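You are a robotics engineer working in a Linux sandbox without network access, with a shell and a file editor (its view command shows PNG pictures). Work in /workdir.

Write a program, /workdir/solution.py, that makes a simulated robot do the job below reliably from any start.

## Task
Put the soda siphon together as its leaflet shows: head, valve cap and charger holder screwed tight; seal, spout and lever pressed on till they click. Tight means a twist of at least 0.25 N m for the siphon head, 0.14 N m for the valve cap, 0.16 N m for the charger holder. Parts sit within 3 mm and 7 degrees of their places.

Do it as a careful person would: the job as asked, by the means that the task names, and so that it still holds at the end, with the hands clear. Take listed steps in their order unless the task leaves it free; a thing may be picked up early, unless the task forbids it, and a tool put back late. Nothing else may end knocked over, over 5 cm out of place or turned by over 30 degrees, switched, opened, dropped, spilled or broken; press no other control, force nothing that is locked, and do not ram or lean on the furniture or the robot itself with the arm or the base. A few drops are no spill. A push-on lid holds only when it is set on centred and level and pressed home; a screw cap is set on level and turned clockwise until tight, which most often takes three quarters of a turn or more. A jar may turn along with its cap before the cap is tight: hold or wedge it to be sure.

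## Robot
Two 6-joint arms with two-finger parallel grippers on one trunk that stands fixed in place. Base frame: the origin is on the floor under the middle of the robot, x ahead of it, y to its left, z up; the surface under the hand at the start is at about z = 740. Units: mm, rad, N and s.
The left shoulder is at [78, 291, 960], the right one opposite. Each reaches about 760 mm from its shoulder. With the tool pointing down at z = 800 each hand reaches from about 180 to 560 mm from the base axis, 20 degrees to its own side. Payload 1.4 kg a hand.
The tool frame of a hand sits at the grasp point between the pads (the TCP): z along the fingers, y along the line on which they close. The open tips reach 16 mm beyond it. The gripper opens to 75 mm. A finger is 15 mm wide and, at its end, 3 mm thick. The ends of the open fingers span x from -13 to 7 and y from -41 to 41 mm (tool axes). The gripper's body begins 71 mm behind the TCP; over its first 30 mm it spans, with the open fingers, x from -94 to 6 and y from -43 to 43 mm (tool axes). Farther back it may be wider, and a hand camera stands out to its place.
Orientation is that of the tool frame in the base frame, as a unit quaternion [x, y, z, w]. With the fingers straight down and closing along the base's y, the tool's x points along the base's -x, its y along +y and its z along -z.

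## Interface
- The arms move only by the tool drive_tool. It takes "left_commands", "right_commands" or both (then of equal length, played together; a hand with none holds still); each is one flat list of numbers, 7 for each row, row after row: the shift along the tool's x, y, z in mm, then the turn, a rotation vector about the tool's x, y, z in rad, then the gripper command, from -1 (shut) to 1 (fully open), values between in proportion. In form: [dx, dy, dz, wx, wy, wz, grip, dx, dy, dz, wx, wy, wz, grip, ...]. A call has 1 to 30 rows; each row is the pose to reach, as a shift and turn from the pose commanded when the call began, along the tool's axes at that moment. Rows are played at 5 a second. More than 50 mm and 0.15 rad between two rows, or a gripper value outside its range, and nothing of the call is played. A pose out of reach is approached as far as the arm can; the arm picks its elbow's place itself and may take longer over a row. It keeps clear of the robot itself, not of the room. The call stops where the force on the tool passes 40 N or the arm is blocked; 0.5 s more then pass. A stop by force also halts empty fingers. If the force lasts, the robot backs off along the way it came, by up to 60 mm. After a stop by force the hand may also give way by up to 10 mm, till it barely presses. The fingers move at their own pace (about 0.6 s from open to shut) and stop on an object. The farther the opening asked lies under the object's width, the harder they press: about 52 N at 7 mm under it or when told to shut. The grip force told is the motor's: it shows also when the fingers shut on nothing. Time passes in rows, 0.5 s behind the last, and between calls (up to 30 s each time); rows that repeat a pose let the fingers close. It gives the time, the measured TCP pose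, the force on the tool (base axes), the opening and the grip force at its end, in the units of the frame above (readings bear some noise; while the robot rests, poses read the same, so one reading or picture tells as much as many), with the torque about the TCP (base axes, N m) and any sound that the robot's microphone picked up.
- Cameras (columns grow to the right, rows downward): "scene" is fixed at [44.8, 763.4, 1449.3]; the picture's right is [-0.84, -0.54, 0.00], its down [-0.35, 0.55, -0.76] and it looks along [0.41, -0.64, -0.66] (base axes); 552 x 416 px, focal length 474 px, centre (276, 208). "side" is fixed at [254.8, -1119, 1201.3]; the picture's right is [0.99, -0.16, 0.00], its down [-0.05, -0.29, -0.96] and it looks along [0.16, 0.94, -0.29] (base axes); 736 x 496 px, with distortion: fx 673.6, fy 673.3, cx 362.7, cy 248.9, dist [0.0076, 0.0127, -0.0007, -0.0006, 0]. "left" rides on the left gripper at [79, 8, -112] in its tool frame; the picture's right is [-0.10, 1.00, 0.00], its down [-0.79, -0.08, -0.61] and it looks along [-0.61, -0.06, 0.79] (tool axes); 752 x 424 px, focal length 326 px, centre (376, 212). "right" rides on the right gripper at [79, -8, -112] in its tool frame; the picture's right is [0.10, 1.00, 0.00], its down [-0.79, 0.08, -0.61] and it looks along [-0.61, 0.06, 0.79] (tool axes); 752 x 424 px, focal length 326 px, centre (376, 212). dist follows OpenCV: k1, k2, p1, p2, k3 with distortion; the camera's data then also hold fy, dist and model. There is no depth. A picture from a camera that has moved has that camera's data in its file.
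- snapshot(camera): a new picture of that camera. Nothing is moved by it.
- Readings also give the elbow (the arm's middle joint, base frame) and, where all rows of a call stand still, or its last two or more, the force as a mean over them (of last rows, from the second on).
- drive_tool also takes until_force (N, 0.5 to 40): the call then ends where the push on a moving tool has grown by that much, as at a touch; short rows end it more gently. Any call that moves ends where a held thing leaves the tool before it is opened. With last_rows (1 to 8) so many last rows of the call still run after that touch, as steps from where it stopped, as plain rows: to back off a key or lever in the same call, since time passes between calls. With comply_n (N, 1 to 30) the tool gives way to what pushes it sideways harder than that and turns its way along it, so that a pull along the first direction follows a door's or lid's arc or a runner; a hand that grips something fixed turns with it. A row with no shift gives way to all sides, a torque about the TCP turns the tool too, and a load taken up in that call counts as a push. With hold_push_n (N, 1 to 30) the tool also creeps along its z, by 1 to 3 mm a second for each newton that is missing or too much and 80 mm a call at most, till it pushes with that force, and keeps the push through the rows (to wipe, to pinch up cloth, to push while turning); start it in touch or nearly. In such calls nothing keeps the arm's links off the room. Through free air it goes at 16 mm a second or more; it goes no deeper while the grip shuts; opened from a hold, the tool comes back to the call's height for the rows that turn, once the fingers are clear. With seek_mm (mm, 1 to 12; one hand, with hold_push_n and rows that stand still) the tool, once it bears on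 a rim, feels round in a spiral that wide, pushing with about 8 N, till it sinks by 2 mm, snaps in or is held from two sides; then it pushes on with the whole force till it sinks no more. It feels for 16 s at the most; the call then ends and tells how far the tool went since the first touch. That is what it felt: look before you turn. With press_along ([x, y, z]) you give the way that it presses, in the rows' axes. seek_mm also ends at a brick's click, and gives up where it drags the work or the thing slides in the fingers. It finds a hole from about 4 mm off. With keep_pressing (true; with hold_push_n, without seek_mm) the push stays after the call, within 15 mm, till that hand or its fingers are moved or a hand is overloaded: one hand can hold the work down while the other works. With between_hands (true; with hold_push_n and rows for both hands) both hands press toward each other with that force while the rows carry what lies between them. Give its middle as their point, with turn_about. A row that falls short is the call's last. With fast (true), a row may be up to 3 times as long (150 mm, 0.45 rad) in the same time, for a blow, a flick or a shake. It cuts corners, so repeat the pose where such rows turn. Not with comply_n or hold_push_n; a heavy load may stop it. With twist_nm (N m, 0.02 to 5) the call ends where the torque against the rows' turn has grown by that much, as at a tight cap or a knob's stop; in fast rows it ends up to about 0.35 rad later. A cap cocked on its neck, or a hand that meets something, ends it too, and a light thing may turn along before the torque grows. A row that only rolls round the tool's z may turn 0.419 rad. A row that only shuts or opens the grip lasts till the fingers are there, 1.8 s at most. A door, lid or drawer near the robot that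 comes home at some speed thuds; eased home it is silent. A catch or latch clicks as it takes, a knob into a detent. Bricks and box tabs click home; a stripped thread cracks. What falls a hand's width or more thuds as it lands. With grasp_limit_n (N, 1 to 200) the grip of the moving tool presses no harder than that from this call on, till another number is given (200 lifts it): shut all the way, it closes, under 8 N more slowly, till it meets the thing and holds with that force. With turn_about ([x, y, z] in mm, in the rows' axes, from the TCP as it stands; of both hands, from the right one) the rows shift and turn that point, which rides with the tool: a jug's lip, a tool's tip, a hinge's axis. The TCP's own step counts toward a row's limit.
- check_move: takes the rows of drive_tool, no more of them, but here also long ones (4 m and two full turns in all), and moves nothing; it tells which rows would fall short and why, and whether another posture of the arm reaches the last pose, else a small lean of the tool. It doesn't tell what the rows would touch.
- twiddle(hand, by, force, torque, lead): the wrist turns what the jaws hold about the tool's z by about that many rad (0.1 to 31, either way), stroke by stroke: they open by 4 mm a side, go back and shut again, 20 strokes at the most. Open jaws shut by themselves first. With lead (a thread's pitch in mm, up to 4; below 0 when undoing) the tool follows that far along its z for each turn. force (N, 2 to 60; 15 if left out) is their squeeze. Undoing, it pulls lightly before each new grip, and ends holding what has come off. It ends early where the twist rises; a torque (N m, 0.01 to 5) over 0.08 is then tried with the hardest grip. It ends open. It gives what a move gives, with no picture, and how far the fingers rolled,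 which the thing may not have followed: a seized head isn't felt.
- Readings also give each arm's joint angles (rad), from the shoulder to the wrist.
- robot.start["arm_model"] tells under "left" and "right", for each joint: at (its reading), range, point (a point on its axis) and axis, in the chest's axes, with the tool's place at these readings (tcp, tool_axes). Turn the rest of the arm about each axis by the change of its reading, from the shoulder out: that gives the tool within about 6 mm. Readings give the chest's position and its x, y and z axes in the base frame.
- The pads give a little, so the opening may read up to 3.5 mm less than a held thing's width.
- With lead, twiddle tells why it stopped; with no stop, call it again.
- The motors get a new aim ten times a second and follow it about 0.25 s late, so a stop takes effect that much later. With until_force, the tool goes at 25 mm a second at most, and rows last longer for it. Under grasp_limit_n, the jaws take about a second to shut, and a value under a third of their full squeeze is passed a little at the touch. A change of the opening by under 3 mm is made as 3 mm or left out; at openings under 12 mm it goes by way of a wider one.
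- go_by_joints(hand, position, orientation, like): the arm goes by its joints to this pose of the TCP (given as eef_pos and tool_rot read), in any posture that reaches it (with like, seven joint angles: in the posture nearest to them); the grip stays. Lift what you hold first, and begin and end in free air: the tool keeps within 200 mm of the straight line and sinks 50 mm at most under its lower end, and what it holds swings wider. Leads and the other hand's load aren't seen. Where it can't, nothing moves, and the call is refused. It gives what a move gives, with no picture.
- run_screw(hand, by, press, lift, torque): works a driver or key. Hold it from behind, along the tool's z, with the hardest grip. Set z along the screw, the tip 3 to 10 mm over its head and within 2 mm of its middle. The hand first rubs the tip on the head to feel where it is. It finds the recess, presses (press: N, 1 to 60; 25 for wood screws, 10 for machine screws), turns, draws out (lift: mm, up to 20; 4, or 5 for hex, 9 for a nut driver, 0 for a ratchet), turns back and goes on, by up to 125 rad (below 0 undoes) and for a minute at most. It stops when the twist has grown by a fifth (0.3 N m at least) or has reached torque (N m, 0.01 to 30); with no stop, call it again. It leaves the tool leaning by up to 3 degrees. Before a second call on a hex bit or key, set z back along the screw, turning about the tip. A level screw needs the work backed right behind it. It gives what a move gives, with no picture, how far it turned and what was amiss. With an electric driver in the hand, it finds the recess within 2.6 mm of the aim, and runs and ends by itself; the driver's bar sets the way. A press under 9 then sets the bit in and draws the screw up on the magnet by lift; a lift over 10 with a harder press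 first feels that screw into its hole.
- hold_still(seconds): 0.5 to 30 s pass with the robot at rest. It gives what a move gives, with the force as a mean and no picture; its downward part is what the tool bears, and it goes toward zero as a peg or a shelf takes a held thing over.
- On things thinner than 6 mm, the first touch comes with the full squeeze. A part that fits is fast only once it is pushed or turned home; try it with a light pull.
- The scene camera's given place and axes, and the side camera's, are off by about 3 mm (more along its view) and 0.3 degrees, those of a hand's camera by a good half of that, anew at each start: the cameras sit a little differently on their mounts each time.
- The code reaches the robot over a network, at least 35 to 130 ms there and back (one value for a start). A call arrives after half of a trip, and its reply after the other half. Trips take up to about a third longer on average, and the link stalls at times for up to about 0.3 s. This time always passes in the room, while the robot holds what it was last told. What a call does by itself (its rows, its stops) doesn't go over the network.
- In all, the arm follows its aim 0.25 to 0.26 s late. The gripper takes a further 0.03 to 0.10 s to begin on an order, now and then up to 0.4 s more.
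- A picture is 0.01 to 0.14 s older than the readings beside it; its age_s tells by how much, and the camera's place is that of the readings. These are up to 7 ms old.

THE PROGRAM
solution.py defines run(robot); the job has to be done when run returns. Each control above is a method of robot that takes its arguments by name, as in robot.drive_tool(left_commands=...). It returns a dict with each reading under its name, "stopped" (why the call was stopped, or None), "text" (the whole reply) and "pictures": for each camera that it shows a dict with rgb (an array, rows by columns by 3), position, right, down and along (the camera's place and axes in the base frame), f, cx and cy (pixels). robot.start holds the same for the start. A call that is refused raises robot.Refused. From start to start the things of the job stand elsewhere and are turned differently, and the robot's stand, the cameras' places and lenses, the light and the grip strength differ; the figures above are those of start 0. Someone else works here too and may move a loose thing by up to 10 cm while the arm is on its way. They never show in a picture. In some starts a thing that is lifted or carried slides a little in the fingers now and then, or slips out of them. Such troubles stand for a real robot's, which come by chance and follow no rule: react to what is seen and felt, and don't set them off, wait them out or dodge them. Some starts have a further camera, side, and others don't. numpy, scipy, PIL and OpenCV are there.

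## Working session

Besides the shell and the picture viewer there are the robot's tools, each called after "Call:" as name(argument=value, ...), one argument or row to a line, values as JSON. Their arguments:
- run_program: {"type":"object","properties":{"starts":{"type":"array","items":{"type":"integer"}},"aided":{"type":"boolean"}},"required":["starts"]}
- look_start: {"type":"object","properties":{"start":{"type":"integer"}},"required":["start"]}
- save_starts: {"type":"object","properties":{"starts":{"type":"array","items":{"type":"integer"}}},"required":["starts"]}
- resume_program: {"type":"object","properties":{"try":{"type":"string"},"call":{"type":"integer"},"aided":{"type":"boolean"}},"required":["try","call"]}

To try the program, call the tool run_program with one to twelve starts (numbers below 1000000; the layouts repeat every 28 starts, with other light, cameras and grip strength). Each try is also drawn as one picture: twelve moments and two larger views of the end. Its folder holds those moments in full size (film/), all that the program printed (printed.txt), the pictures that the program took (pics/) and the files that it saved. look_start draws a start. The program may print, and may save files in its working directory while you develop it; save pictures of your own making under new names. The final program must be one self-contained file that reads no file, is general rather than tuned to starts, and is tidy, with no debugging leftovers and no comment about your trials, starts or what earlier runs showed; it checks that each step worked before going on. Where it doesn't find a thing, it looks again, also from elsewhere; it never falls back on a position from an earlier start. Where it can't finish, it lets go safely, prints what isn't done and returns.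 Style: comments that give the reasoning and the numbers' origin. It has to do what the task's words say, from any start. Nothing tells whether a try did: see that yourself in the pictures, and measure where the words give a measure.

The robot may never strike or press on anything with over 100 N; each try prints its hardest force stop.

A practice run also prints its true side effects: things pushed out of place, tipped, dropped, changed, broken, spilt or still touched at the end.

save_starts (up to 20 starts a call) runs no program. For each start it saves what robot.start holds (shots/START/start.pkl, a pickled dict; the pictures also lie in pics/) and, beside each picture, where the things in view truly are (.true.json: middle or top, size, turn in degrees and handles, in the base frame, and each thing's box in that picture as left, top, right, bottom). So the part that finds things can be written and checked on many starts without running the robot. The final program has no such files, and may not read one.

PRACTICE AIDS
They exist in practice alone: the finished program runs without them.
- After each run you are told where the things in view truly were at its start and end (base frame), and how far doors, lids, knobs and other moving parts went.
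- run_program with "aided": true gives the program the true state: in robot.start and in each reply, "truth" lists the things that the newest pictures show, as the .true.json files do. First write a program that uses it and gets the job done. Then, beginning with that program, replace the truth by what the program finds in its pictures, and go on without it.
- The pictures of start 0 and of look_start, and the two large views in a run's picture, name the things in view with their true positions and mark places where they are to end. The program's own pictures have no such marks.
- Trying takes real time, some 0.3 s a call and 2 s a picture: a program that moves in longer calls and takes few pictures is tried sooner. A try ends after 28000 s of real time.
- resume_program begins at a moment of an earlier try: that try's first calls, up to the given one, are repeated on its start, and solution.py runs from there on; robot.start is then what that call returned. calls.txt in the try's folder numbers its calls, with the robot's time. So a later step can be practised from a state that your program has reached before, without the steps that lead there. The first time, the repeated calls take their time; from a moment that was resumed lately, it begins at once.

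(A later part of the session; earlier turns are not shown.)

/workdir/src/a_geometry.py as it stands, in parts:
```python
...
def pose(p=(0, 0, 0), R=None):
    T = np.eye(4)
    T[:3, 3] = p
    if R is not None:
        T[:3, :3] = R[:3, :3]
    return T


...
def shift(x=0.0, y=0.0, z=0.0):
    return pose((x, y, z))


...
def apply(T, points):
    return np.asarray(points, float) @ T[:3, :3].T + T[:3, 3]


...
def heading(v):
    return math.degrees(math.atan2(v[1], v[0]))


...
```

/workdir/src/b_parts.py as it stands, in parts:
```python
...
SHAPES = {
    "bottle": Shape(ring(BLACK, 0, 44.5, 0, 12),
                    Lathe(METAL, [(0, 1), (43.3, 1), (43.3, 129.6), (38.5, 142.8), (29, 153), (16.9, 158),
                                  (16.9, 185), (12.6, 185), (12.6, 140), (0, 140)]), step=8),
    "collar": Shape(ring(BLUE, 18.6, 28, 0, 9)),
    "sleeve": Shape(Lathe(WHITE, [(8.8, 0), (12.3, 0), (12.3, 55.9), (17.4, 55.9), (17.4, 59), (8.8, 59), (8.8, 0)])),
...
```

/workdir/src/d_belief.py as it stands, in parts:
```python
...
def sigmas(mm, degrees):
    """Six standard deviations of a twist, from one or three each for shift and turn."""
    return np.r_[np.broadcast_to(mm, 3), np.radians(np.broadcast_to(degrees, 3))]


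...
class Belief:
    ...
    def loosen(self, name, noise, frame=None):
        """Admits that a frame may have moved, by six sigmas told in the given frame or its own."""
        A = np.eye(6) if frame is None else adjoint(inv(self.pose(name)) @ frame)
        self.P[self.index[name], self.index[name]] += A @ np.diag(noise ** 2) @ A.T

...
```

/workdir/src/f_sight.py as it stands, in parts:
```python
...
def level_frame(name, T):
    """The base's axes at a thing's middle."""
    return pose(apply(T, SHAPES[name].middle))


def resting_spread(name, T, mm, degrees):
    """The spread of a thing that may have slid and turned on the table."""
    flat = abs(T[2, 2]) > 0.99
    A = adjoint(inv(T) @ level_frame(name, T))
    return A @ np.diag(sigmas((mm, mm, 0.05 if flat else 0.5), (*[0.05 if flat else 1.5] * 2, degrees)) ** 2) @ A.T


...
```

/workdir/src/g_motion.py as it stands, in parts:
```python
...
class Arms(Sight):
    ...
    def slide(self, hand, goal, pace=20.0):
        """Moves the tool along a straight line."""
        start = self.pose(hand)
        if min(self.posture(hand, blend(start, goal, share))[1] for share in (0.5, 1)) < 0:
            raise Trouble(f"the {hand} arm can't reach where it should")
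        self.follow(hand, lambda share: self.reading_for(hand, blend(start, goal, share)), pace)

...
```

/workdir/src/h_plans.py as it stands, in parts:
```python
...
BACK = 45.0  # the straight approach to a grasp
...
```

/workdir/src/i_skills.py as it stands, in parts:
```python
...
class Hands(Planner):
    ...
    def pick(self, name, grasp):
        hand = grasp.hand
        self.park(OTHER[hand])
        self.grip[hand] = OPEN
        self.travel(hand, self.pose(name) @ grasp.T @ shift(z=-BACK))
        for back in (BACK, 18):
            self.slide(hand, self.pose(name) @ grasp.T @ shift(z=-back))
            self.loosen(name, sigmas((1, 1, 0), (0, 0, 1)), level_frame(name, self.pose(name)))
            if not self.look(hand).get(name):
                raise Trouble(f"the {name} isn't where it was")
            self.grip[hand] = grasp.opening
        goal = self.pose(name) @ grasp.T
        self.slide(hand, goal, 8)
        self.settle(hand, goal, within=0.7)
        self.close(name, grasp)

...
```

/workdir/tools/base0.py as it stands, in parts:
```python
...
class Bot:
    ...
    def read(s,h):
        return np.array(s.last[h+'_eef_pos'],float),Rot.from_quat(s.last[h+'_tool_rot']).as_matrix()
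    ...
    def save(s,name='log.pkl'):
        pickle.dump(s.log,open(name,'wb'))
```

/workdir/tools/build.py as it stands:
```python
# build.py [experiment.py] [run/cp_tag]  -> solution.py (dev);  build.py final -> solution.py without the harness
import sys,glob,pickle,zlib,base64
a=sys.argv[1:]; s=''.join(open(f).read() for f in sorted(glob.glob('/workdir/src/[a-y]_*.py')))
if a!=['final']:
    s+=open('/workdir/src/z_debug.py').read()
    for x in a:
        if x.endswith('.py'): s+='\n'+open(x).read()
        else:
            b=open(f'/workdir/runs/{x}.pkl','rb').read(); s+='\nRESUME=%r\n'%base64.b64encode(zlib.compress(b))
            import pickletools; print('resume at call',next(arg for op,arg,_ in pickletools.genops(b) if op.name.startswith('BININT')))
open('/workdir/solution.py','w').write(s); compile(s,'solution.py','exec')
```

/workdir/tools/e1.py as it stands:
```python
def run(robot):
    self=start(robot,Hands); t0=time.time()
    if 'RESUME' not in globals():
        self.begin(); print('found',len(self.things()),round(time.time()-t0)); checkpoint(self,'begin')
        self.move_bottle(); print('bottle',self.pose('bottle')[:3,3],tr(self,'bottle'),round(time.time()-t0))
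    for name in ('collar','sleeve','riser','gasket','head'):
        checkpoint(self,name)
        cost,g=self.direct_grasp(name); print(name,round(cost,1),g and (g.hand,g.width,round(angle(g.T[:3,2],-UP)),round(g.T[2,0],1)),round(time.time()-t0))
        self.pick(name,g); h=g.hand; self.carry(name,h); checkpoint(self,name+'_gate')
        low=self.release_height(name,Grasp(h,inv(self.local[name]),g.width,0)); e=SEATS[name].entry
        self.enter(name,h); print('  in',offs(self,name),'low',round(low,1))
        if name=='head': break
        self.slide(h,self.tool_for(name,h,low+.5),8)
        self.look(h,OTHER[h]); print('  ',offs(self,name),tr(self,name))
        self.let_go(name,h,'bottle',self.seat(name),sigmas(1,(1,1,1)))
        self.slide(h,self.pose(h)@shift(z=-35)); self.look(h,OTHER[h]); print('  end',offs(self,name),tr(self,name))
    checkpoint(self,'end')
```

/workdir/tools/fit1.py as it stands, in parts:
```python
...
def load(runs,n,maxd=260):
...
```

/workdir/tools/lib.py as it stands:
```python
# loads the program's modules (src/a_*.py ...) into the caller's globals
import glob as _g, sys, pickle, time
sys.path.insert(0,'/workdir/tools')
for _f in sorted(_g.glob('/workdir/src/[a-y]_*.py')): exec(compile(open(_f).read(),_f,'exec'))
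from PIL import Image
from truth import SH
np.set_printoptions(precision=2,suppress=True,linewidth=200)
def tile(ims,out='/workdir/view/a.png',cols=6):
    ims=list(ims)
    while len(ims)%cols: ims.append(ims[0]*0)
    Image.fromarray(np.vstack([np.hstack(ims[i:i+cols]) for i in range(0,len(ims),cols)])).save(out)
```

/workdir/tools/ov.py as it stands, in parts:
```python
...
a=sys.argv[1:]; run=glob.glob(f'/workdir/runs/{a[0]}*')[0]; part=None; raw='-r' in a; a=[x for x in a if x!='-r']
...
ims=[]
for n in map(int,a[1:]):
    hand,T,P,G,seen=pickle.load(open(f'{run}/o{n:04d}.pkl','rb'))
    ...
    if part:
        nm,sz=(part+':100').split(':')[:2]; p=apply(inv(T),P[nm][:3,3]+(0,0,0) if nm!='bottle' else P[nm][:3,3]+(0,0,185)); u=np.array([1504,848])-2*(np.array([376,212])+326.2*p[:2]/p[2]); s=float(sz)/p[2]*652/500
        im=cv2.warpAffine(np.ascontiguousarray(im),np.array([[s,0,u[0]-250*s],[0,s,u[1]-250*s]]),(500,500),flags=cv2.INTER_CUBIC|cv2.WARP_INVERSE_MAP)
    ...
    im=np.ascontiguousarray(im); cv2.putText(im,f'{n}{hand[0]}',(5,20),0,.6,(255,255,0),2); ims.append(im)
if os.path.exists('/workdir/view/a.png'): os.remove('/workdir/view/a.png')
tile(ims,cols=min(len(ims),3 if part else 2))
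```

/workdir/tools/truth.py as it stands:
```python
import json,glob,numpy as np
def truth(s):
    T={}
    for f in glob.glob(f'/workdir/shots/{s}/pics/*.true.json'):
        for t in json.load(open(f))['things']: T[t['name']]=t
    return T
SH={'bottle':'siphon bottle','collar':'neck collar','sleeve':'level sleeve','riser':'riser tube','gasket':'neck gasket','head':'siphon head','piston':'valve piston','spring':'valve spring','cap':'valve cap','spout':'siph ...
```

Call:
run_program(
  starts=[2800,2801],
  aided=true,
)

```text
start 2800: the program crashed; ended at 160 s after 67 calls; force stops 0; side effects: none; picture: runs/014_start2800/film.png
truly, at the start (base frame, mm): siphon bottle middle [414.0, 175.0, 832.0], turned -50.0 degrees; neck collar middle [268.0, 306.0, 744.0], turned 5.0 degrees; level sleeve middle [406.0, 418.0, 754.0], turned 26.0 degrees; riser tube middle [625.0, 243.0, 750.0], turned 33.0 degrees; neck gasket middle [377.0, 481.0, 743.0], turned -98.0 degrees; valve piston middle [412.0, -286.0, 758.0], turned -124.0 degrees; valve spring middle [593.0, 129.0, 746.0], turned 56.0 degrees; gas charger middle [307.0, 192.0, 772.0], turned -24.0 degrees; siphon head middle [495.0, -74.0, 771.0], turned 64.0 degrees; valve cap middle [370.0, -206.0, 747.0], turned -4.0 degrees; inlet seal middle [483.0, -239.0, 745.0], turned -167.0 degrees; charger holder middle [367.0, 54.0, 756.0], turned 75.0 degrees; siphon spout middle [320.0, -51.0, 747.0], turned -79.0 degrees; siphon lever middle [299.0, -182.0, 749.0], turned 74.0 degrees; draining block middle [526.0, 340.0, 759.0], turned -90.0 degrees
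truly, at the end (base frame, mm): siphon bottle middle [414.0, 175.0, 832.0], turned -50.0 degrees; neck collar middle [414.0, 175.0, 902.0], turned 46.0 degrees; level sleeve middle [406.0, 418.0, 754.0], turned 26.0 degrees; riser tube middle [625.0, 243.0, 750.0], turned 33.0 degrees; neck gasket middle [377.0, 481.0, 743.0], turned -98.0 degrees; valve piston middle [412.0, -286.0, 758.0], turned -124.0 degrees; valve spring middle [593.0, 129.0, 746.0], turned 56.0 degrees; gas charger middle [307.0, 192.0, 772.0], turned -24.0 degrees; siphon head middle [495.0, -74.0, 771.0], turned 64.0 degrees; valve cap middle [370.0, -206.0, 747.0], turned -4.0 degrees; inlet seal middle [483.0, -239.0, 745.0], turned -167.0 degrees; charger holder middle [367.0, 54.0, 756.0], turned 75.0 degrees; siphon spout middle [320.0, -51.0, 747.0], turned -79.0 degrees; siphon lever middle [299.0, -182.0, 749.0], turned 74.0 degrees; draining block middle [526.0, 340.0, 759.0], turned -90.0 degrees; walnut fudge bar middle [426.0, 710.0, 748.0], turned 4.0 degrees
found 16 71
bottle [412.21 174.85 740.01] {'bottle': ([414.0, 175.0, 832.0], [740.0, 925.0], 0, -50.0)} 71
collar 2.3 ('left', 56, 10, np.float64(-0.2)) 78
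  in [-0.3   0.06 24.24  0.26  0.04] low 0
   [ 0.57 -0.09  2.65 -0.19  0.13] {'collar': ([414.0, 175.0, 904.0], [900.0, 909.0], 0, 46.0)}
  end [ 0.24 -0.03  0.91  0.22  0.38] {'collar': ([414.0, 175.0, 902.0], [898.0, 907.0], 0, 46.0)}
sleeve 2.2 ('left', 34.8, 80, np.float64(-1.0)) 148
Traceback (most recent call last):
  File "solution.py", line 1636, in run
    self.pick(name,g); h=g.hand; self.carry(name,h); checkpoint(self,name+'_gate')
    ~~~~~~~~~^^^^^^^^
  File "solution.py", line 1442, in pick
    raise Trouble(f"the {name} isn't where it was")
<run_path>.Trouble: the sleeve isn't where it was

start 2801: the program crashed; ended at 119 s after 43 calls; force stops 0; side effects: none; picture: runs/014_start2801/film.png
truly, at the start (base frame, mm): siphon bottle middle [635.0, -179.0, 832.0], turned 83.0 degrees; neck collar middle [742.0, 85.0, 744.0], turned 178.0 degrees; level sleeve middle [508.0, -121.0, 769.0], turned -152.0 degrees; riser tube middle [402.0, 187.0, 750.0], turned -109.0 degrees; neck gasket middle [402.0, 97.0, 743.0], turned 80.0 degrees; valve piston middle [420.0, -201.0, 758.0], turned 92.0 degrees; valve spring middle [607.0, -40.0, 746.0], turned 52.0 degrees; gas charger middle [504.0, -26.0, 772.0], turned 30.0 degrees; siphon head middle [507.0, -296.0, 771.0], turned -12.0 degrees; valve cap middle [488.0, -182.0, 747.0], turned 117.0 degrees; inlet seal middle [373.0, -148.0, 745.0], turned -134.0 degrees; charger holder middle [587.0, -401.0, 756.0], turned 97.0 degrees; siphon spout middle [338.0, -243.0, 747.0], turned -103.0 degrees; siphon lever middle [354.0, -383.0, 749.0], turned 81.0 degrees; walnut fudge bar middle [476.0, 460.0, 748.0], turned 4.0 degrees; brown mailer right inner wall middle [434.0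, 589.0, 741.0], turned to 0.0 degrees (shut 90.0, open 0.0)
truly, at the end (base frame, mm): siphon bottle middle [336.0, -4.0, 832.0], turned 121.0 degrees; neck collar middle [742.0, 85.0, 744.0], turned 178.0 degrees; level sleeve middle [508.0, -121.0, 769.0], turned -152.0 degrees; riser tube middle [402.0, 187.0, 750.0], turned -109.0 degrees; neck gasket middle [402.0, 97.0, 743.0], turned 80.0 degrees; valve piston middle [420.0, -201.0, 758.0], turned 92.0 degrees; valve spring middle [607.0, -40.0, 746.0], turned 52.0 degrees; gas charger middle [504.0, -26.0, 772.0], turned 30.0 degrees; siphon head middle [507.0, -296.0, 771.0], turned -12.0 degrees; valve cap middle [488.0, -182.0, 747.0], turned 117.0 degrees; inlet seal middle [373.0, -148.0, 745.0], turned -134.0 degrees; charger holder middle [587.0, -401.0, 756.0], turned 97.0 degrees; siphon spout middle [338.0, -243.0, 747.0], turned -103.0 degrees; siphon lever middle [354.0, -383.0, 749.0], turned 81.0 degrees; walnut fudge bar middle [476.0, 460.0, 748.0], turned 4.0 degrees; draining block middle [576.0, 90.0, 759.0], turned -90.0 degrees
truly, parts that move: brown mailer right inner wall turns from 90 (shut) to 0 (open) degrees: 0 at the start, 0 to 0 on the way, 0 at the end
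found 16 84
bottle [330.18  -6.05 740.01] {'bottle': ([336.0, -4.0, 832.0], [740.0, 925.0], 0, 121.0)} 131
collar inf None 131
Traceback (most recent call last):
  File "solution.py", line 1636, in run
    self.pick(name,g); h=g.hand; self.carry(name,h); checkpoint(self,name+'_gate')
    ~~~~~~~~~^^^^^^^^
  File "solution.py", line 1434, in pick
    hand = grasp.hand
           ^^^^^^^^^^
AttributeError: 'NoneType' object has no attribute 'hand'
```

```bash
cd /workdir; tail -8 runs/014_start2800/log.txt | cut -c1-220; ls runs/014_start2800/o*.jpg | tail -3; grep -n "drive" runs/014_start2801/log.txt | tail -14 | cut -c1-200; n=$(ls runs/014_start2800/o*.jpg | tail -1 | sed 's/.*o0*\([0-9]*\).jpg/\1/'); python tools/ov.py 014_start2800 $n $((n-2)) -c sleeve:130
```

```text
CHECKPOINT sleeve 60
  #61 148.7 drive r n15 [  38.78 -245.81 -253.57    0.42   -0.17    0.35    1.  ]  -> [466.7, -262.3, 993.6] F [7.0, -1.6, 2.5] M [0.03, -0.02, 0.03] w 75.0 0.0 
  #62 152.1 drive r n14 [ 123.55 -179.31 -111.94    0.33    0.04    0.29    1.  ]  -> [291.0, -429.9, 1026.7] F [1.8, -0.4, 0.4] M [0.05, -0.02, -0.01] w 75.0 0.1 
  #63 153.7 drive l n4 [-12.     2.08 -58.75   0.     0.     0.     1.  ]  -> [411.1, 174.4, 1010.3] F [-4.2, 2.5, -2.8] M [0.02, -0.06, -0.05] w 75.0 0.0 
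  #64 157.1 drive l n14 [ 28.69 215.37 149.64   0.01   0.39   0.76   1.  ]  -> [425.2, 393.0, 865.9] F [-2.8, -0.1, 1.2] M [-0.02, 0.02, 0.05] w 75.0 0.0 
  #65 158.5 drive l n4 [-15.05   2.14  58.91  -0.01  -0.     0.01   1.  ]  -> [427.6, 394.0, 806.3] F [-0.7, -0.7, 1.8] M [-0.04, 0.03, 0.03] w 75.0 0.1 
  #66 159.5 drive l n2 [-0.41  0.85  2.16 -0.    0.    0.    1.  ]  -> [427.4, 394.2, 801.7] F [3.2, -0.3, -1.2] M [-0.03, -0.01, 0.04] w 75.0 0.0 
  #67 look l seen block holder charger | MISSED sleeve
runs/014_start2800/o0059.jpg
runs/014_start2800/o0060.jpg
runs/014_start2800/o0067.jpg
17:  #27 59.9 drive r n15 [ 86.32  64.09 -22.55   0.13  -0.06   1.06   1.  ]  -> [351.7, -404.1, 1022.6] F [5.8, -1.3, 2.1] M [0.06, 0.04, -0.01] w 75.0 0.0 
18:  #28 63.3 drive r n14 [ 56.27  -8.17 -12.87   0.08  -0.1    0.86   1.  ]  -> [300.2, -429.6, 1030.1] F [2.2, -0.9, 2.1] M [0.02, 0.05, 0.05] w 75.0 0.0 
20:  #29 97.9 drive r n20 [-119.64  362.64  107.91   -0.32   -0.43   -0.59    1.  ]  -> [605.5, -189.6, 956.8] F [2.1, 0.5, 1.8] M [-0.02, 0.02, 0.03] w 75.0 0.1 
21:  #30 98.8 drive r n2 [ 1.93  4.31  0.69 -0.    0.   -0.01  1.  ]  -> [603.4, -184.8, 952.8] F [8.1, 2.1, 2.5] M [0.03, 0.07, 0.03] w 75.0 0.1 
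23:  #32 100.4 drive r n3 [-2.7   2.67 22.77 -0.   -0.    0.    0.27]  -> [620.8, -178.8, 940.0] F [-9.5, -1.5, -2.4] M [0.01, 0.04, 0.0] w 48.0 0.1 
25:  #34 102.4 drive r n6 [ 4.22 -0.46 20.21 -0.    0.01 -0.    0.27]  -> [630.3, -177.3, 922.0] F [0.1, -0.1, 1.5] M [0.05, 0.02, -0.02] w 48.0 0.1 
26:  #35 103.8 drive r n3 [ 0.  0.  0.  0.  0.  0. -1.] {'grasp_limit_n': 200} -> [630.4, -178.1, 921.9] F [4.6, 1.1, 2.1] M [0.1, 0.09, 0.04] w 34.8 58.8 
27:  #36 105.4 drive r n5 [-13.05   0.29 -15.24  -0.    -0.     0.    -1.  ]  -> [619.1, -180.0, 929.2] F [-7.0, -1.8, -6.8] M [0.04, -0.02, 0.01] w 34.8 58.8 
28:  #37 107.9 drive r n4 [  0.   0. -70.   0.   0.   0.  -1.]  -> [576.3, -188.8, 981.0] F [7.1, 1.5, -3.3] M [0.01, -0.03, 0.02] w 34.8 59.4 
29:  #38 111.7 drive r n16 [ 120.93  215.6  -209.39   -0.39   -0.04   -0.49   -1.  ]  -> [322.5, -13.4, 1071.1] F [3.7, 4.1, -2.9] M [0.01, 0.08, 0.0] w 34.8 58.7 
30:  #39 113.6 drive r n7 [ 77.75   1.73 104.45  -0.02  -0.01   0.02  -1.  ]  -> [330.2, -7.1, 942.1] F [-0.8, 0.6, -3.7] M [-0.08, 0.07, -0.01] w 34.8 59.4 
31:  #40 116.4 drive r n11 [18.05  1.03 14.25 -0.01 -0.01  0.   -1.  ]  -> [329.7, -6.1, 924.0] F [-0.3, 0.5, 1.0] M [-0.27, 0.34, 0.01] w 34.6 59.0 
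32:  #41 117.8 drive r n3 [0.   0.   0.   0.   0.   0.   0.27]  -> [335.2, 0.4, 928.6] F [-1.8, -1.8, 1.0] M [-0.03, 0.12, 0.01] w 47.6 0.0 
33:  #42 119.4 drive r n5 [  0.06  -0.76 -44.6    0.    -0.    -0.     0.27]  -> [317.3, -20.3, 962.1] F [1.5, 3.0, 0.4] M [0.01, -0.02, 0.02] w 47.6 0.1 Traceback (most recent call last):
  File "/workdir/tools/ov.py", line 8, in <module>
    hand,T,P,G,seen=pickle.load(open(f'{run}/o{n:04d}.pkl','rb'))
                                ~~~~^^^^^^^^^^^^^^^^^^^^^^^^^^^^
FileNotFoundError: [Errno 2] No such file or directory: '/workdir/runs/014_start2800/o0065.pkl'
```

View /workdir/view/a.png

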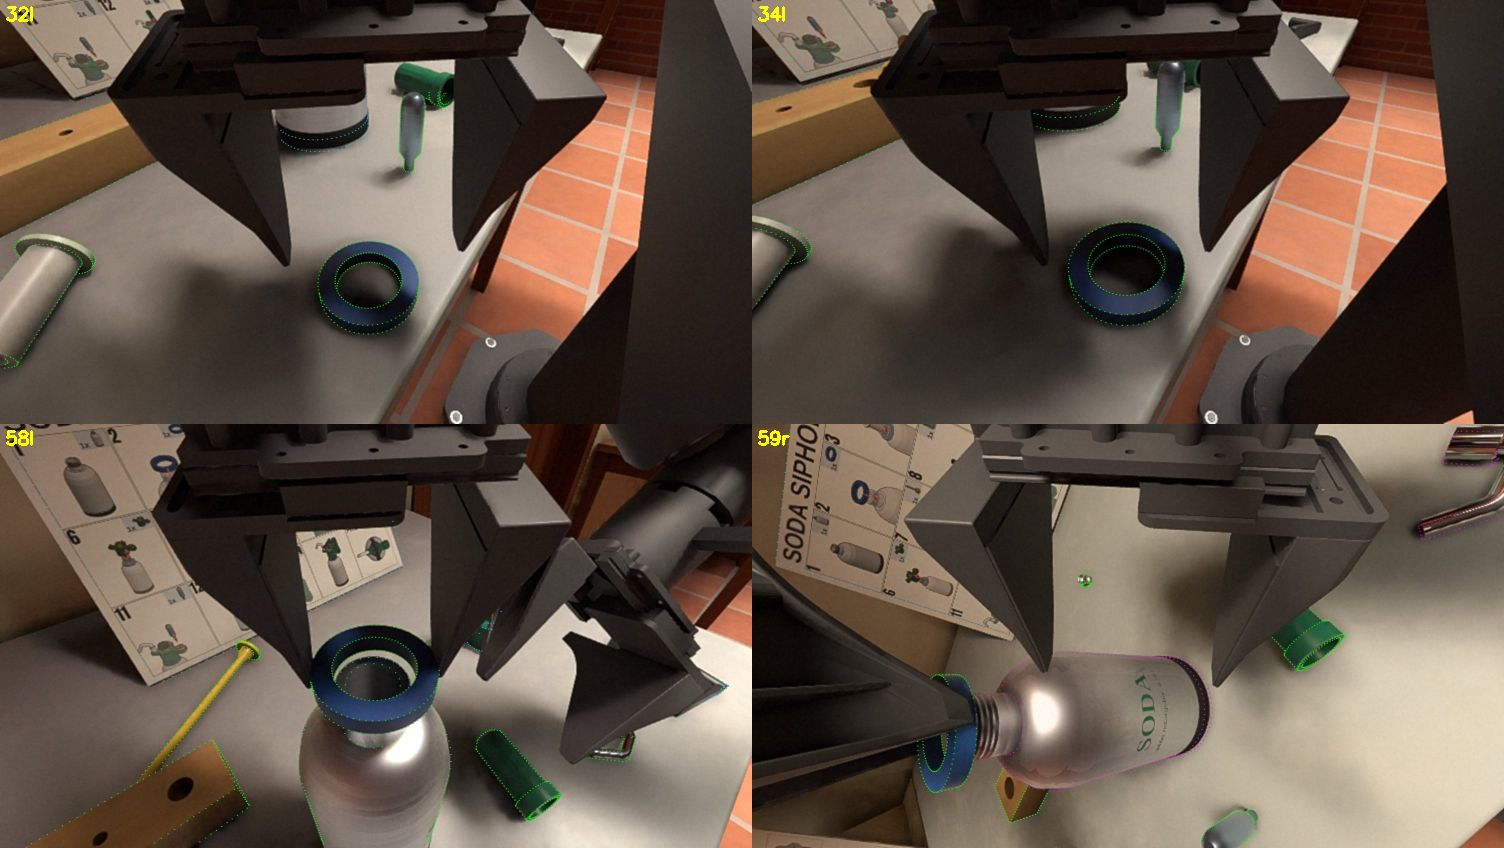

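```bash
cd /workdir; python - <<'E'
s=open('tools/ov.py').read()
s=s.replace("if os.path.exists('/workdir/view/a.png'): os.remove('/workdir/view/a.png')\n","").replace("ims=[]\n","ims=[]\nif os.path.exists('/workdir/view/a.png'): os.remove('/workdir/view/a.png')\n")
s=s.replace("for n in map(int,a[1:]):","ALL=sorted(int(f[-8:-4]) for f in glob.glob(run+'/o*.pkl'))\nfor n in map(int,a[1:]):\n    n=ALL[n] if n<0 else min(ALL,key=lambda k:abs(k-n))")
s=s.replace("P[nm][:3,3]+(0,0,0) if nm!='bottle' else P[nm][:3,3]+(0,0,185)","apply(P[nm],SHAPES[nm].middle if nm not in('bottle','riser') else (0,0,175))")
open('tools/ov.py','w').write(s)
E
python tools/ov.py 014_start2800 -1 -c sleeve:130
```

```text
(no output)
```

View /workdir/view/a.png

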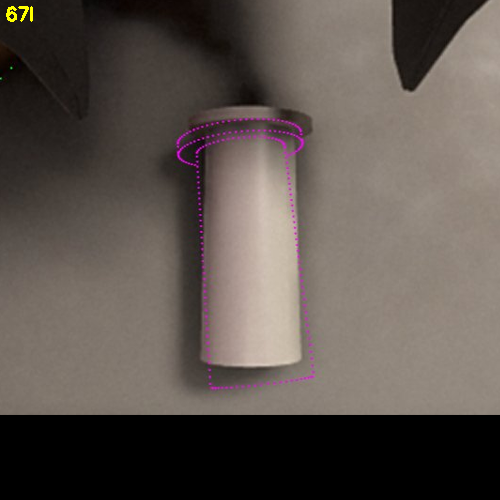

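```bash
cd /workdir; export OPENBLAS_NUM_THREADS=1; cat > /tmp/k.py <<'E'
exec(open('/workdir/tools/lib.py').read())
import glob
n,d=pickle.load(open('runs/014_start2800/cp_begin.pkl','rb')); T=d['local']['sleeve']; print(apply(T,SHAPES['sleeve'].middle),T[:3,2],heading(T[:3,2]),np.sqrt(np.diag(d['P'])[d['index']['sleeve']]))
for f in sorted(glob.glob('runs/014_start2800/o*.pkl')):
    hand,T,P,G,seen=pickle.load(open(f,'rb')); T=P['sleeve']
    if 'sleeve' in seen: print(f[-8:],seen['sleeve'],apply(T,SHAPES['sleeve'].middle),T[:3,2],heading(T[:3,2]))
TP=pickle.load(open('runs/010_start2800/poses.pkl','rb')); T=TP['sleeve']; print(apply(T,SHAPES['sleeve'].middle),T[:3,2],heading(T[:3,2]))
E
python /tmp/k.py
```

```text
[402.89 419.62 754.19] [ 0.68 -0.73 -0.03] -47.29906794130127 [2.43 0.49 3.   0.   0.01 0.03]
0032.pkl True [402.74 418.98 753.98] [ 0.68 -0.73 -0.03] -47.18618859671939
0034.pkl True [402.76 419.17 753.76] [ 0.68 -0.73 -0.02] -47.09435372591787
0039.pkl True [404.84 420.2  753.57] [ 0.68 -0.73 -0.02] -47.03042516657933
0067.pkl False [406.47 423.15 753.62] [ 0.68 -0.73 -0.02] -46.89502302363255
[406.3  417.55 754.16] [ 0.61 -0.79  0.09] -52.239369288397874
```

```bash
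cd /workdir; python - <<'E'
s=open('src/f_sight.py').read()
s=s.replace("0.05 if flat else 0.5), (*[0.05 if flat else 1.5] * 2","0.05 if flat else 0.25), (*[0.05 if flat else 0.5] * 2")
open('src/f_sight.py','w').write(s)
s=open('src/i_skills.py').read()
s=s.replace("""        for back in (BACK, 18):
            self.slide(hand, self.pose(name) @ grasp.T @ shift(z=-back))
            self.loosen(name, sigmas((1, 1, 0), (0, 0, 1)), level_frame(name, self.pose(name)))""","""        for back, doubt in ((BACK, 5), (18, 2)):
            self.slide(hand, self.pose(name) @ grasp.T @ shift(z=-back))
            self.loosen(name, sigmas((doubt, doubt, 0), (0, 0, doubt)), level_frame(name, self.pose(name)))""")
open('src/i_skills.py','w').write(s)
E
python tools/build.py tools/e1.py
```

```text
(no output)
```

Call:
run_program(
  starts=[2800,2805,2806,2813],
  aided=true,
)

```text
start 2800: the program crashed; ended at 226 s after 117 calls; force stops 0; side effects: none; picture: runs/015_start2800/film.png
truly, at the start (base frame, mm): siphon bottle middle [414.0, 175.0, 832.0], turned -50.0 degrees; neck collar middle [268.0, 306.0, 744.0], turned 5.0 degrees; level sleeve middle [406.0, 418.0, 754.0], turned 26.0 degrees; riser tube middle [625.0, 243.0, 750.0], turned 33.0 degrees; neck gasket middle [377.0, 481.0, 743.0], turned -98.0 degrees; valve piston middle [412.0, -286.0, 758.0], turned -124.0 degrees; valve spring middle [593.0, 129.0, 746.0], turned 56.0 degrees; gas charger middle [307.0, 192.0, 772.0], turned -24.0 degrees; siphon head middle [495.0, -74.0, 771.0], turned 64.0 degrees; valve cap middle [370.0, -206.0, 747.0], turned -4.0 degrees; inlet seal middle [483.0, -239.0, 745.0], turned -167.0 degrees; charger holder middle [367.0, 54.0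, 756.0], turned 75.0 degrees; siphon spout middle [320.0, -51.0, 747.0], turned -79.0 degrees; siphon lever middle [299.0, -182.0, 749.0], turned 74.0 degrees; draining block middle [526.0, 340.0, 759.0], turned -90.0 degrees
truly, at the end (base frame, mm): siphon bottle middle [414.0, 175.0, 832.0], turned -50.0 degrees; neck collar middle [414.0, 175.0, 902.0], turned 25.0 degrees; level sleeve middle [413.0, 175.0, 898.0], turned 36.0 degrees; riser tube middle [625.0, 243.0, 750.0], turned 33.0 degrees; neck gasket middle [377.0, 481.0, 743.0], turned -98.0 degrees; valve piston middle [412.0, -286.0, 758.0], turned -124.0 degrees; valve spring middle [593.0, 129.0, 746.0], turned 56.0 degrees; gas charger middle [307.0, 192.0, 772.0], turned -24.0 degrees; siphon head middle [495.0, -74.0, 771.0], turned 64.0 degrees; valve cap middle [370.0, -206.0, 747.0], turned -4.0 degrees; inlet seal middle [483.0, -239.0, 745.0], turned -167.0 degrees; charger holder middle [367.0, 54.0, 756.0], turned 75.0 degrees; siphon spout middle [320.0, -51.0, 747.0], turned -79.0 degrees; siphon lever middle [299.0, -182.0, 749.0], turned 74.0 degrees; draining block middle [526.0, 340.0, 759.0], turned -90.0 degrees; leaflet middle [802.0, 77.0, 873.0], turned -89.0 degrees
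found 16 118
bottle [411.84 175.27 740.01] {'bottle': ([414.0, 175.0, 832.0], [740.0, 925.0], 0, -50.0)} 118
collar 2.3 ('left', 56, 10, np.float64(-0.2)) 125
  in [ 0.13 -0.18 23.66 -0.15  0.12] low 0
   [ 0.36 -0.13  1.42 -0.47  0.42] {'collar': ([414.0, 175.0, 903.0], [898.0, 909.0], 2, 25.0)}
  end [ 0.66 -0.23  0.6   0.44  0.47] {'collar': ([414.0, 175.0, 902.0], [898.0, 907.0], 0, 25.0)}
sleeve 2.1 ('left', 34.8, 80, np.float64(-1.0)) 201
  in [ 0.35  0.07 52.97 -0.66  0.67] low 7.2
   [-1.03 -0.14  7.84  0.25 -0.38] {'sleeve': ([413.0, 175.0, 907.0], [877.0, 936.0], 1, 37.0)}
  end [ 0.05 -0.51  0.04  0.27 -0.02] {'sleeve': ([413.0, 175.0, 898.0], [869.0, 928.0], 0, 36.0)}
riser inf None 284
Traceback (most recent call last):
  File "solution.py", line 1636, in run
    self.pick(name,g); h=g.hand; self.carry(name,h); checkpoint(self,name+'_gate')
    ~~~~~~~~~^^^^^^^^
  File "solution.py", line 1434, in pick
    hand = grasp.hand
           ^^^^^^^^^^
AttributeError: 'NoneType' object has no attribute 'hand'

start 2805: the program crashed; ended at 272 s after 153 calls; force stops 0; side effects: sf collar is still touched; picture: runs/015_start2805/film.png
truly, at the start (base frame, mm): siphon bottle middle [497.0, 18.0, 832.0], turned -52.0 degrees; neck collar middle [287.0, -110.0, 744.0], turned -72.0 degrees; level sleeve middle [522.0, 326.0, 769.0], turned 156.0 degrees; riser tube middle [277.0, 89.0, 750.0], turned 174.0 degrees; neck gasket middle [445.0, 253.0, 743.0], turned 34.0 degrees; valve piston middle [598.0, -449.0, 758.0], turned -7.0 degrees; valve spring middle [519.0, -445.0, 746.0], turned -22.0 degrees; gas charger middle [331.0, 226.0, 772.0], turned 172.0 degrees; siphon head middle [621.0, -276.0, 771.0], turned 83.0 degrees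; valve cap middle [361.0, -357.0, 747.0], turned -2.0 degrees; inlet seal middle [352.0, -35.0, 745.0], turned -65.0 degrees; charger holder middle [438.0, -355.0, 756.0], turned 125.0 degrees; siphon spout middle [371.0, -265.0, 747.0], turned -71.0 degrees; siphon lever middle [288.0, -244.0, 749.0], turned 108.0 degrees; draining block middle [522.0, 221.0, 759.0], turned -96.0 degrees; walnut fudge bar middle [426.0, 560.0, 748.0], turned 4.0 degrees
truly, at the end (base frame, mm): siphon bottle middle [370.0, 74.0, 832.0], turned -38.0 degrees; neck collar middle [370.0, 77.0, 932.0], turned -75.0 degrees; level sleeve middle [522.0, 326.0, 769.0], turned 156.0 degrees; riser tube middle [277.0, 89.0, 750.0], turned 174.0 degrees; neck gasket middle [445.0, 253.0, 743.0], turned 34.0 degrees; valve piston middle [598.0, -449.0, 758.0], turned -7.0 degrees; valve spring middle [519.0, -445.0, 746.0], turned -22.0 degrees; gas charger middle [331.0, 226.0, 772.0], turned 172.0 degrees; siphon head middle [621.0, -276.0, 771.0], turned 83.0 degrees; valve cap middle [361.0, -357.0, 747.0], turned -2.0 degrees; inlet seal middle [352.0, -35.0, 745.0], turned -65.0 degrees; charger holder middle [438.0, -355.0, 756.0], turned 125.0 degrees; siphon spout middle [371.0, -265.0, 747.0], turned -71.0 degrees; siphon lever middle [288.0, -244.0, 749.0], turned 108.0 degrees; draining block middle [522.0, 221.0, 759.0], turned -96.0 degrees; leaflet middle [715.0, 62.0, 873.0], turned -80.0 degrees
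truly, parts that move: brown mailer right inner wall turns from 90 (shut) to 0 (open) degrees: 0 at the start, 0 to 0 on the way, 0 at the end
found 16 100
bottle [368.66  71.33 740.02] {'bottle': ([370.0, 74.0, 832.0], [740.0, 925.0], 0, -38.0)} 145
collar 2.3 ('left', 56, 10, np.float64(-0.2)) 154
Traceback (most recent call last):
  File "solution.py", line 1638, in run
    self.enter(name,h); print('  in',offs(self,name),'low',round(low,1))
    ~~~~~~~~~~^^^^^^^^
  File "solution.py", line 1566, in enter
    raise Trouble(f"the {name} doesn't go in")
<run_path>.Trouble: the collar doesn't go in

start 2806: the program crashed; ended at 103 s after 32 calls; force stops 0; side effects: none; picture: runs/015_start2806/film.png
truly, at the start (base frame, mm): siphon bottle middle [680.0, 222.0, 832.0], turned 76.0 degrees; neck collar middle [365.0, 308.0, 744.0], turned 157.0 degrees; level sleeve middle [476.0, 94.0, 769.0], turned -118.0 degrees; riser tube middle [480.0, 321.0, 750.0], turned 162.0 degrees; neck gasket middle [603.0, 373.0, 743.0], turned 35.0 degrees; valve piston middle [416.0, 115.0, 758.0], turned 71.0 degrees; valve spring middle [404.0, -38.0, 746.0], turned -11.0 degrees; gas charger middle [520.0, -50.0, 772.0], turned -9.0 degrees; siphon head middle [617.0, -202.0, 771.0], turned 107.0 degrees; valve cap middle [339.0, 20.0, 747.0], turned -1.0 degrees; inlet seal middle [647.0, 72.0, 745.0], turned 137.0 degrees; charger holder middle [525.0, -323.0, 756.0], turned 167.0 degrees; siphon spout middle [472.0, -126.0, 747.0], turned -100.0 degrees; siphon lever middle [402.0, -257.0, 749.0], turned 68.0 degrees; draining block middle [576.0, 240.0, 759.0], turned -90.0 degrees
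truly, at the end (base frame, mm): siphon bottle middle [680.0, 222.0, 832.0], turned 76.0 degrees; neck collar middle [365.0, 308.0, 744.0], turned 157.0 degrees; level sleeve middle [476.0, 94.0, 769.0], turned -118.0 degrees; riser tube middle [480.0, 321.0, 750.0], turned 162.0 degrees; neck gasket middle [603.0, 373.0, 743.0], turned 35.0 degrees; valve piston middle [416.0, 115.0, 758.0], turned 71.0 degrees; valve spring middle [404.0, -38.0, 746.0], turned -11.0 degrees; gas charger middle [520.0, -50.0, 772.0], turned -9.0 degrees; siphon head middle [617.0, -202.0, 771.0], turned 107.0 degrees; valve cap middle [339.0, 20.0, 747.0], turned -1.0 degrees; inlet seal middle [647.0, 72.0, 745.0], turned 137.0 degrees; charger holder middle [525.0, -323.0, 756.0], turned 167.0 degrees; siphon spout middle [472.0, -126.0, 747.0], turned -100.0 degrees; siphon lever middle [402.0, -257.0, 749.0], turned 68.0 degrees; draining block middle [576.0, 240.0, 759.0], turned -90.0 degrees; leaflet middle [860.0, -24.0, 873.0], turned -89.0 degrees
found 16 111
Traceback (most recent call last):
  File "solution.py", line 1632, in run
    self.move_bottle(); print('bottle',self.pose('bottle')[:3,3],tr(self,'bottle'),round(time.time()-t0))
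    ~~~~~~~~~~~~~~~~^^
  File "solution.py", line 1512, in move_bottle
    self.pick("bottle", grasp)
    ~~~~~~~~~^^^^^^^^^^^^^^^^^
  File "solution.py", line 1442, in pick
    raise Trouble(f"the {name} isn't where it was")
<run_path>.Trouble: the bottle isn't where it was

start 2813: the program crashed; ended at 380 s after 220 calls; force stops 0; side effects: sf filler is still touched; picture: runs/015_start2813/film.png
truly, at the start (base frame, mm): siphon bottle middle [512.0, -115.0, 832.0], turned -107.0 degrees; neck collar middle [464.0, 234.0, 744.0], turned 60.0 degrees; level sleeve middle [307.0, 373.0, 769.0], turned -75.0 degrees; riser tube middle [581.0, 161.0, 750.0], turned 3.0 degrees; neck gasket middle [382.0, 479.0, 743.0], turned -8.0 degrees; valve piston middle [363.0, -3.0, 758.0], turned 90.0 degrees; valve spring middle [386.0, -136.0, 746.0], turned -150.0 degrees; gas charger middle [380.0, 350.0, 772.0], turned -60.0 degrees; siphon head middle [265.0, 173.0, 771.0], turned -176.0 degrees; valve cap middle [355.0, -59.0, 747.0], turned 54.0 degrees; inlet seal middle [372.0, -220.0, 745.0], turned -72.0 degrees; charger holder middle [469.0, 143.0, 756.0], turned 107.0 degrees; siphon spout middle [226.0, 62.0, 747.0], turned -106.0 degrees; siphon lever middle [246.0, -66.0, 749.0], turned 100.0 degrees; draining block middle [476.0, 390.0, 759.0], turned -90.0 degrees
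truly, at the end (base frame, mm): siphon bottle middle [338.0, 82.0, 832.0], turned -76.0 degrees; neck collar middle [338.0, 81.0, 902.0], turned 7.0 degrees; level sleeve middle [338.0, 83.0, 958.0], turned -39.0 degrees; riser tube middle [581.0, 161.0, 750.0], turned 3.0 degrees; neck gasket middle [382.0, 479.0, 743.0], turned -8.0 degrees; valve piston middle [363.0, -3.0, 758.0], turned 90.0 degrees; valve spring middle [386.0, -136.0, 746.0], turned -150.0 degrees; gas charger middle [380.0, 350.0, 772.0], turned -60.0 degrees; siphon head middle [265.0, 173.0, 771.0], turned -176.0 degrees; valve cap middle [355.0, -59.0, 747.0], turned 54.0 degrees; inlet seal middle [372.0, -220.0, 745.0], turned -72.0 degrees; charger holder middle [469.0, 143.0, 756.0], turned 107.0 degrees; siphon spout middle [226.0, 62.0, 747.0], turned -106.0 degrees; siphon lever middle [246.0, -66.0, 749.0], turned 100.0 degrees; draining block middle [476.0, 390.0, 759.0], turned -90.0 degrees; leaflet middle [743.0, 145.0, 873.0], turned -95.0 degrees
found 16 128
bottle [341.52  81.17 740.02] {'bottle': ([338.0, 82.0, 832.0], [740.0, 925.0], 0, -76.0)} 168
collar 2.3 ('left', 56, 10, np.float64(-0.2)) 176
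  in [-0.69 -1.87 24.65 -1.47 -1.53] low 0
   [-0.46 -1.17  1.4  -0.2   0.1 ] {'collar': ([337.0, 80.0, 903.0], [898.0, 908.0], 1, 7.0)}
  end [-0.   -0.74  0.77  0.25  0.05] {'collar': ([338.0, 81.0, 902.0], [898.0, 907.0], 0, 7.0)}
sleeve 2.6 ('left', 34.8, 20, np.float64(-0.3)) 321
Traceback (most recent call last):
  File "solution.py", line 1638, in run
    self.enter(name,h); print('  in',offs(self,name),'low',round(low,1))
    ~~~~~~~~~~^^^^^^^^
  File "solution.py", line 1566, in enter
    raise Trouble(f"the {name} doesn't go in")
<run_path>.Trouble: the sleeve doesn't go in
```

```bash
cd /workdir; export OPENBLAS_NUM_THREADS=1; grep -E "look|peck" runs/015_start2805/log.txt | tail -17 | head -9 | cut -c1-230; grep -E "look|peck" runs/015_start2813/log.txt | tail -17| head -8 | cut -c1-230; python tools/ov.py 015_start2805 -2 -1 -c bottle:150; cp view/a.png /tmp/1.png;  python tools/ov.py 015_start2813 -2 -1 -c bottle:150; cp view/a.png /tmp/2.png; python tools/ov.py 015_start2806 -1 -c bottle:250; cp view/a.png /tmp/3.png; python - <<'E'
from PIL import Image
import numpy as np
a,b,c=[np.array(Image.open(f'/tmp/{i}.png')) for i in (1,2,3)]
Image.fromarray(np.vstack([np.hstack([a,c]),np.hstack([b,c*0])])).save('view/a.png')
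E
```

```text
  #65 look l seen collar holder bottle seal cap lever spout  | collar rel [ -85.2  -183.38 -137.56    0.85   -0.05] sd [3.59 0.76 0.32 0.22 0.23 1.41]
  #71 look l seen head collar gasket block holder cap piston sleeve spout spring | MISSED seal | collar rel [-0.33 -1.08 45.26 -0.01 -0.21] sd [1.09 1.09 0.34 0.2  0.25 1.74]
  #72 look r seen collar block riser bottle sleeve | MISSED seal | collar rel [-0.19 -2.39 44.89 -0.14 -0.08] sd [0.16 0.4  0.16 0.11 0.09 1.74]
  #74 look l seen head collar gasket block holder piston sleeve spring | MISSED seal | collar rel [-0.25  0.38 31.22  0.23 -0.14] sd [0.19 0.39 0.19 0.11 0.09 1.74]
  #75 look r seen collar block riser bottle sleeve | MISSED seal | collar rel [-0.26  0.09 31.03  0.15 -0.15] sd [0.11 0.31 0.14 0.09 0.07 1.74]
peck collar 0 [ 0.21  0.3  27.35  0.06  0.09] 27.7
peck collar 1 [-0.68  1.65 27.32  0.19  0.21] 27.7
peck collar 2 [-0.28  0.4  27.14 -0.14  0.38] 27.7
peck collar 3 [-0.33  0.51 27.25 -0.02  0.36] 27.7
  #138 look l seen head gasket block riser holder lever sleeve charger spout  | sleeve rel [ -29.17  291.34 -105.71    0.41    0.64] sd [6.4  0.81 0.34 0.14 0.14 6.  ]
  #145 look l seen collar block riser holder bottle cap piston sleeve  | sleeve rel [-4.9  -1.01 69.11  0.96 -0.24] sd [0.25 0.32 0.39 0.14 0.13 6.07]
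  #146 look r seen head collar gasket block holder bottle cap lever piston sleeve spout spring  | sleeve rel [-4.93 -1.06 69.14  0.62 -0.17] sd [0.12 0.16 0.11 0.08 0.08 3.63]
  #149 look l seen collar block riser holder bottle cap piston sleeve  | sleeve rel [-0.05  0.25 57.73  0.17  0.01] sd [0.11 0.12 0.17 0.07 0.07 3.58]
  #150 look r seen head collar gasket block holder cap lever piston sleeve spout spring | MISSED bottle | sleeve rel [-0.02  0.21 57.66  0.17  0.04] sd [0.09 0.09 0.1  0.06 0.06 3.57]
peck sleeve 0 [ 0.94  0.2  54.92 -0.15  0.31] 55.9
peck sleeve 1 [-0.84  0.16 54.92 -0.18  0.15] 55.9
peck sleeve 2 [-0.09 -0.12 54.51 -0.21  0.02] 55.9
```

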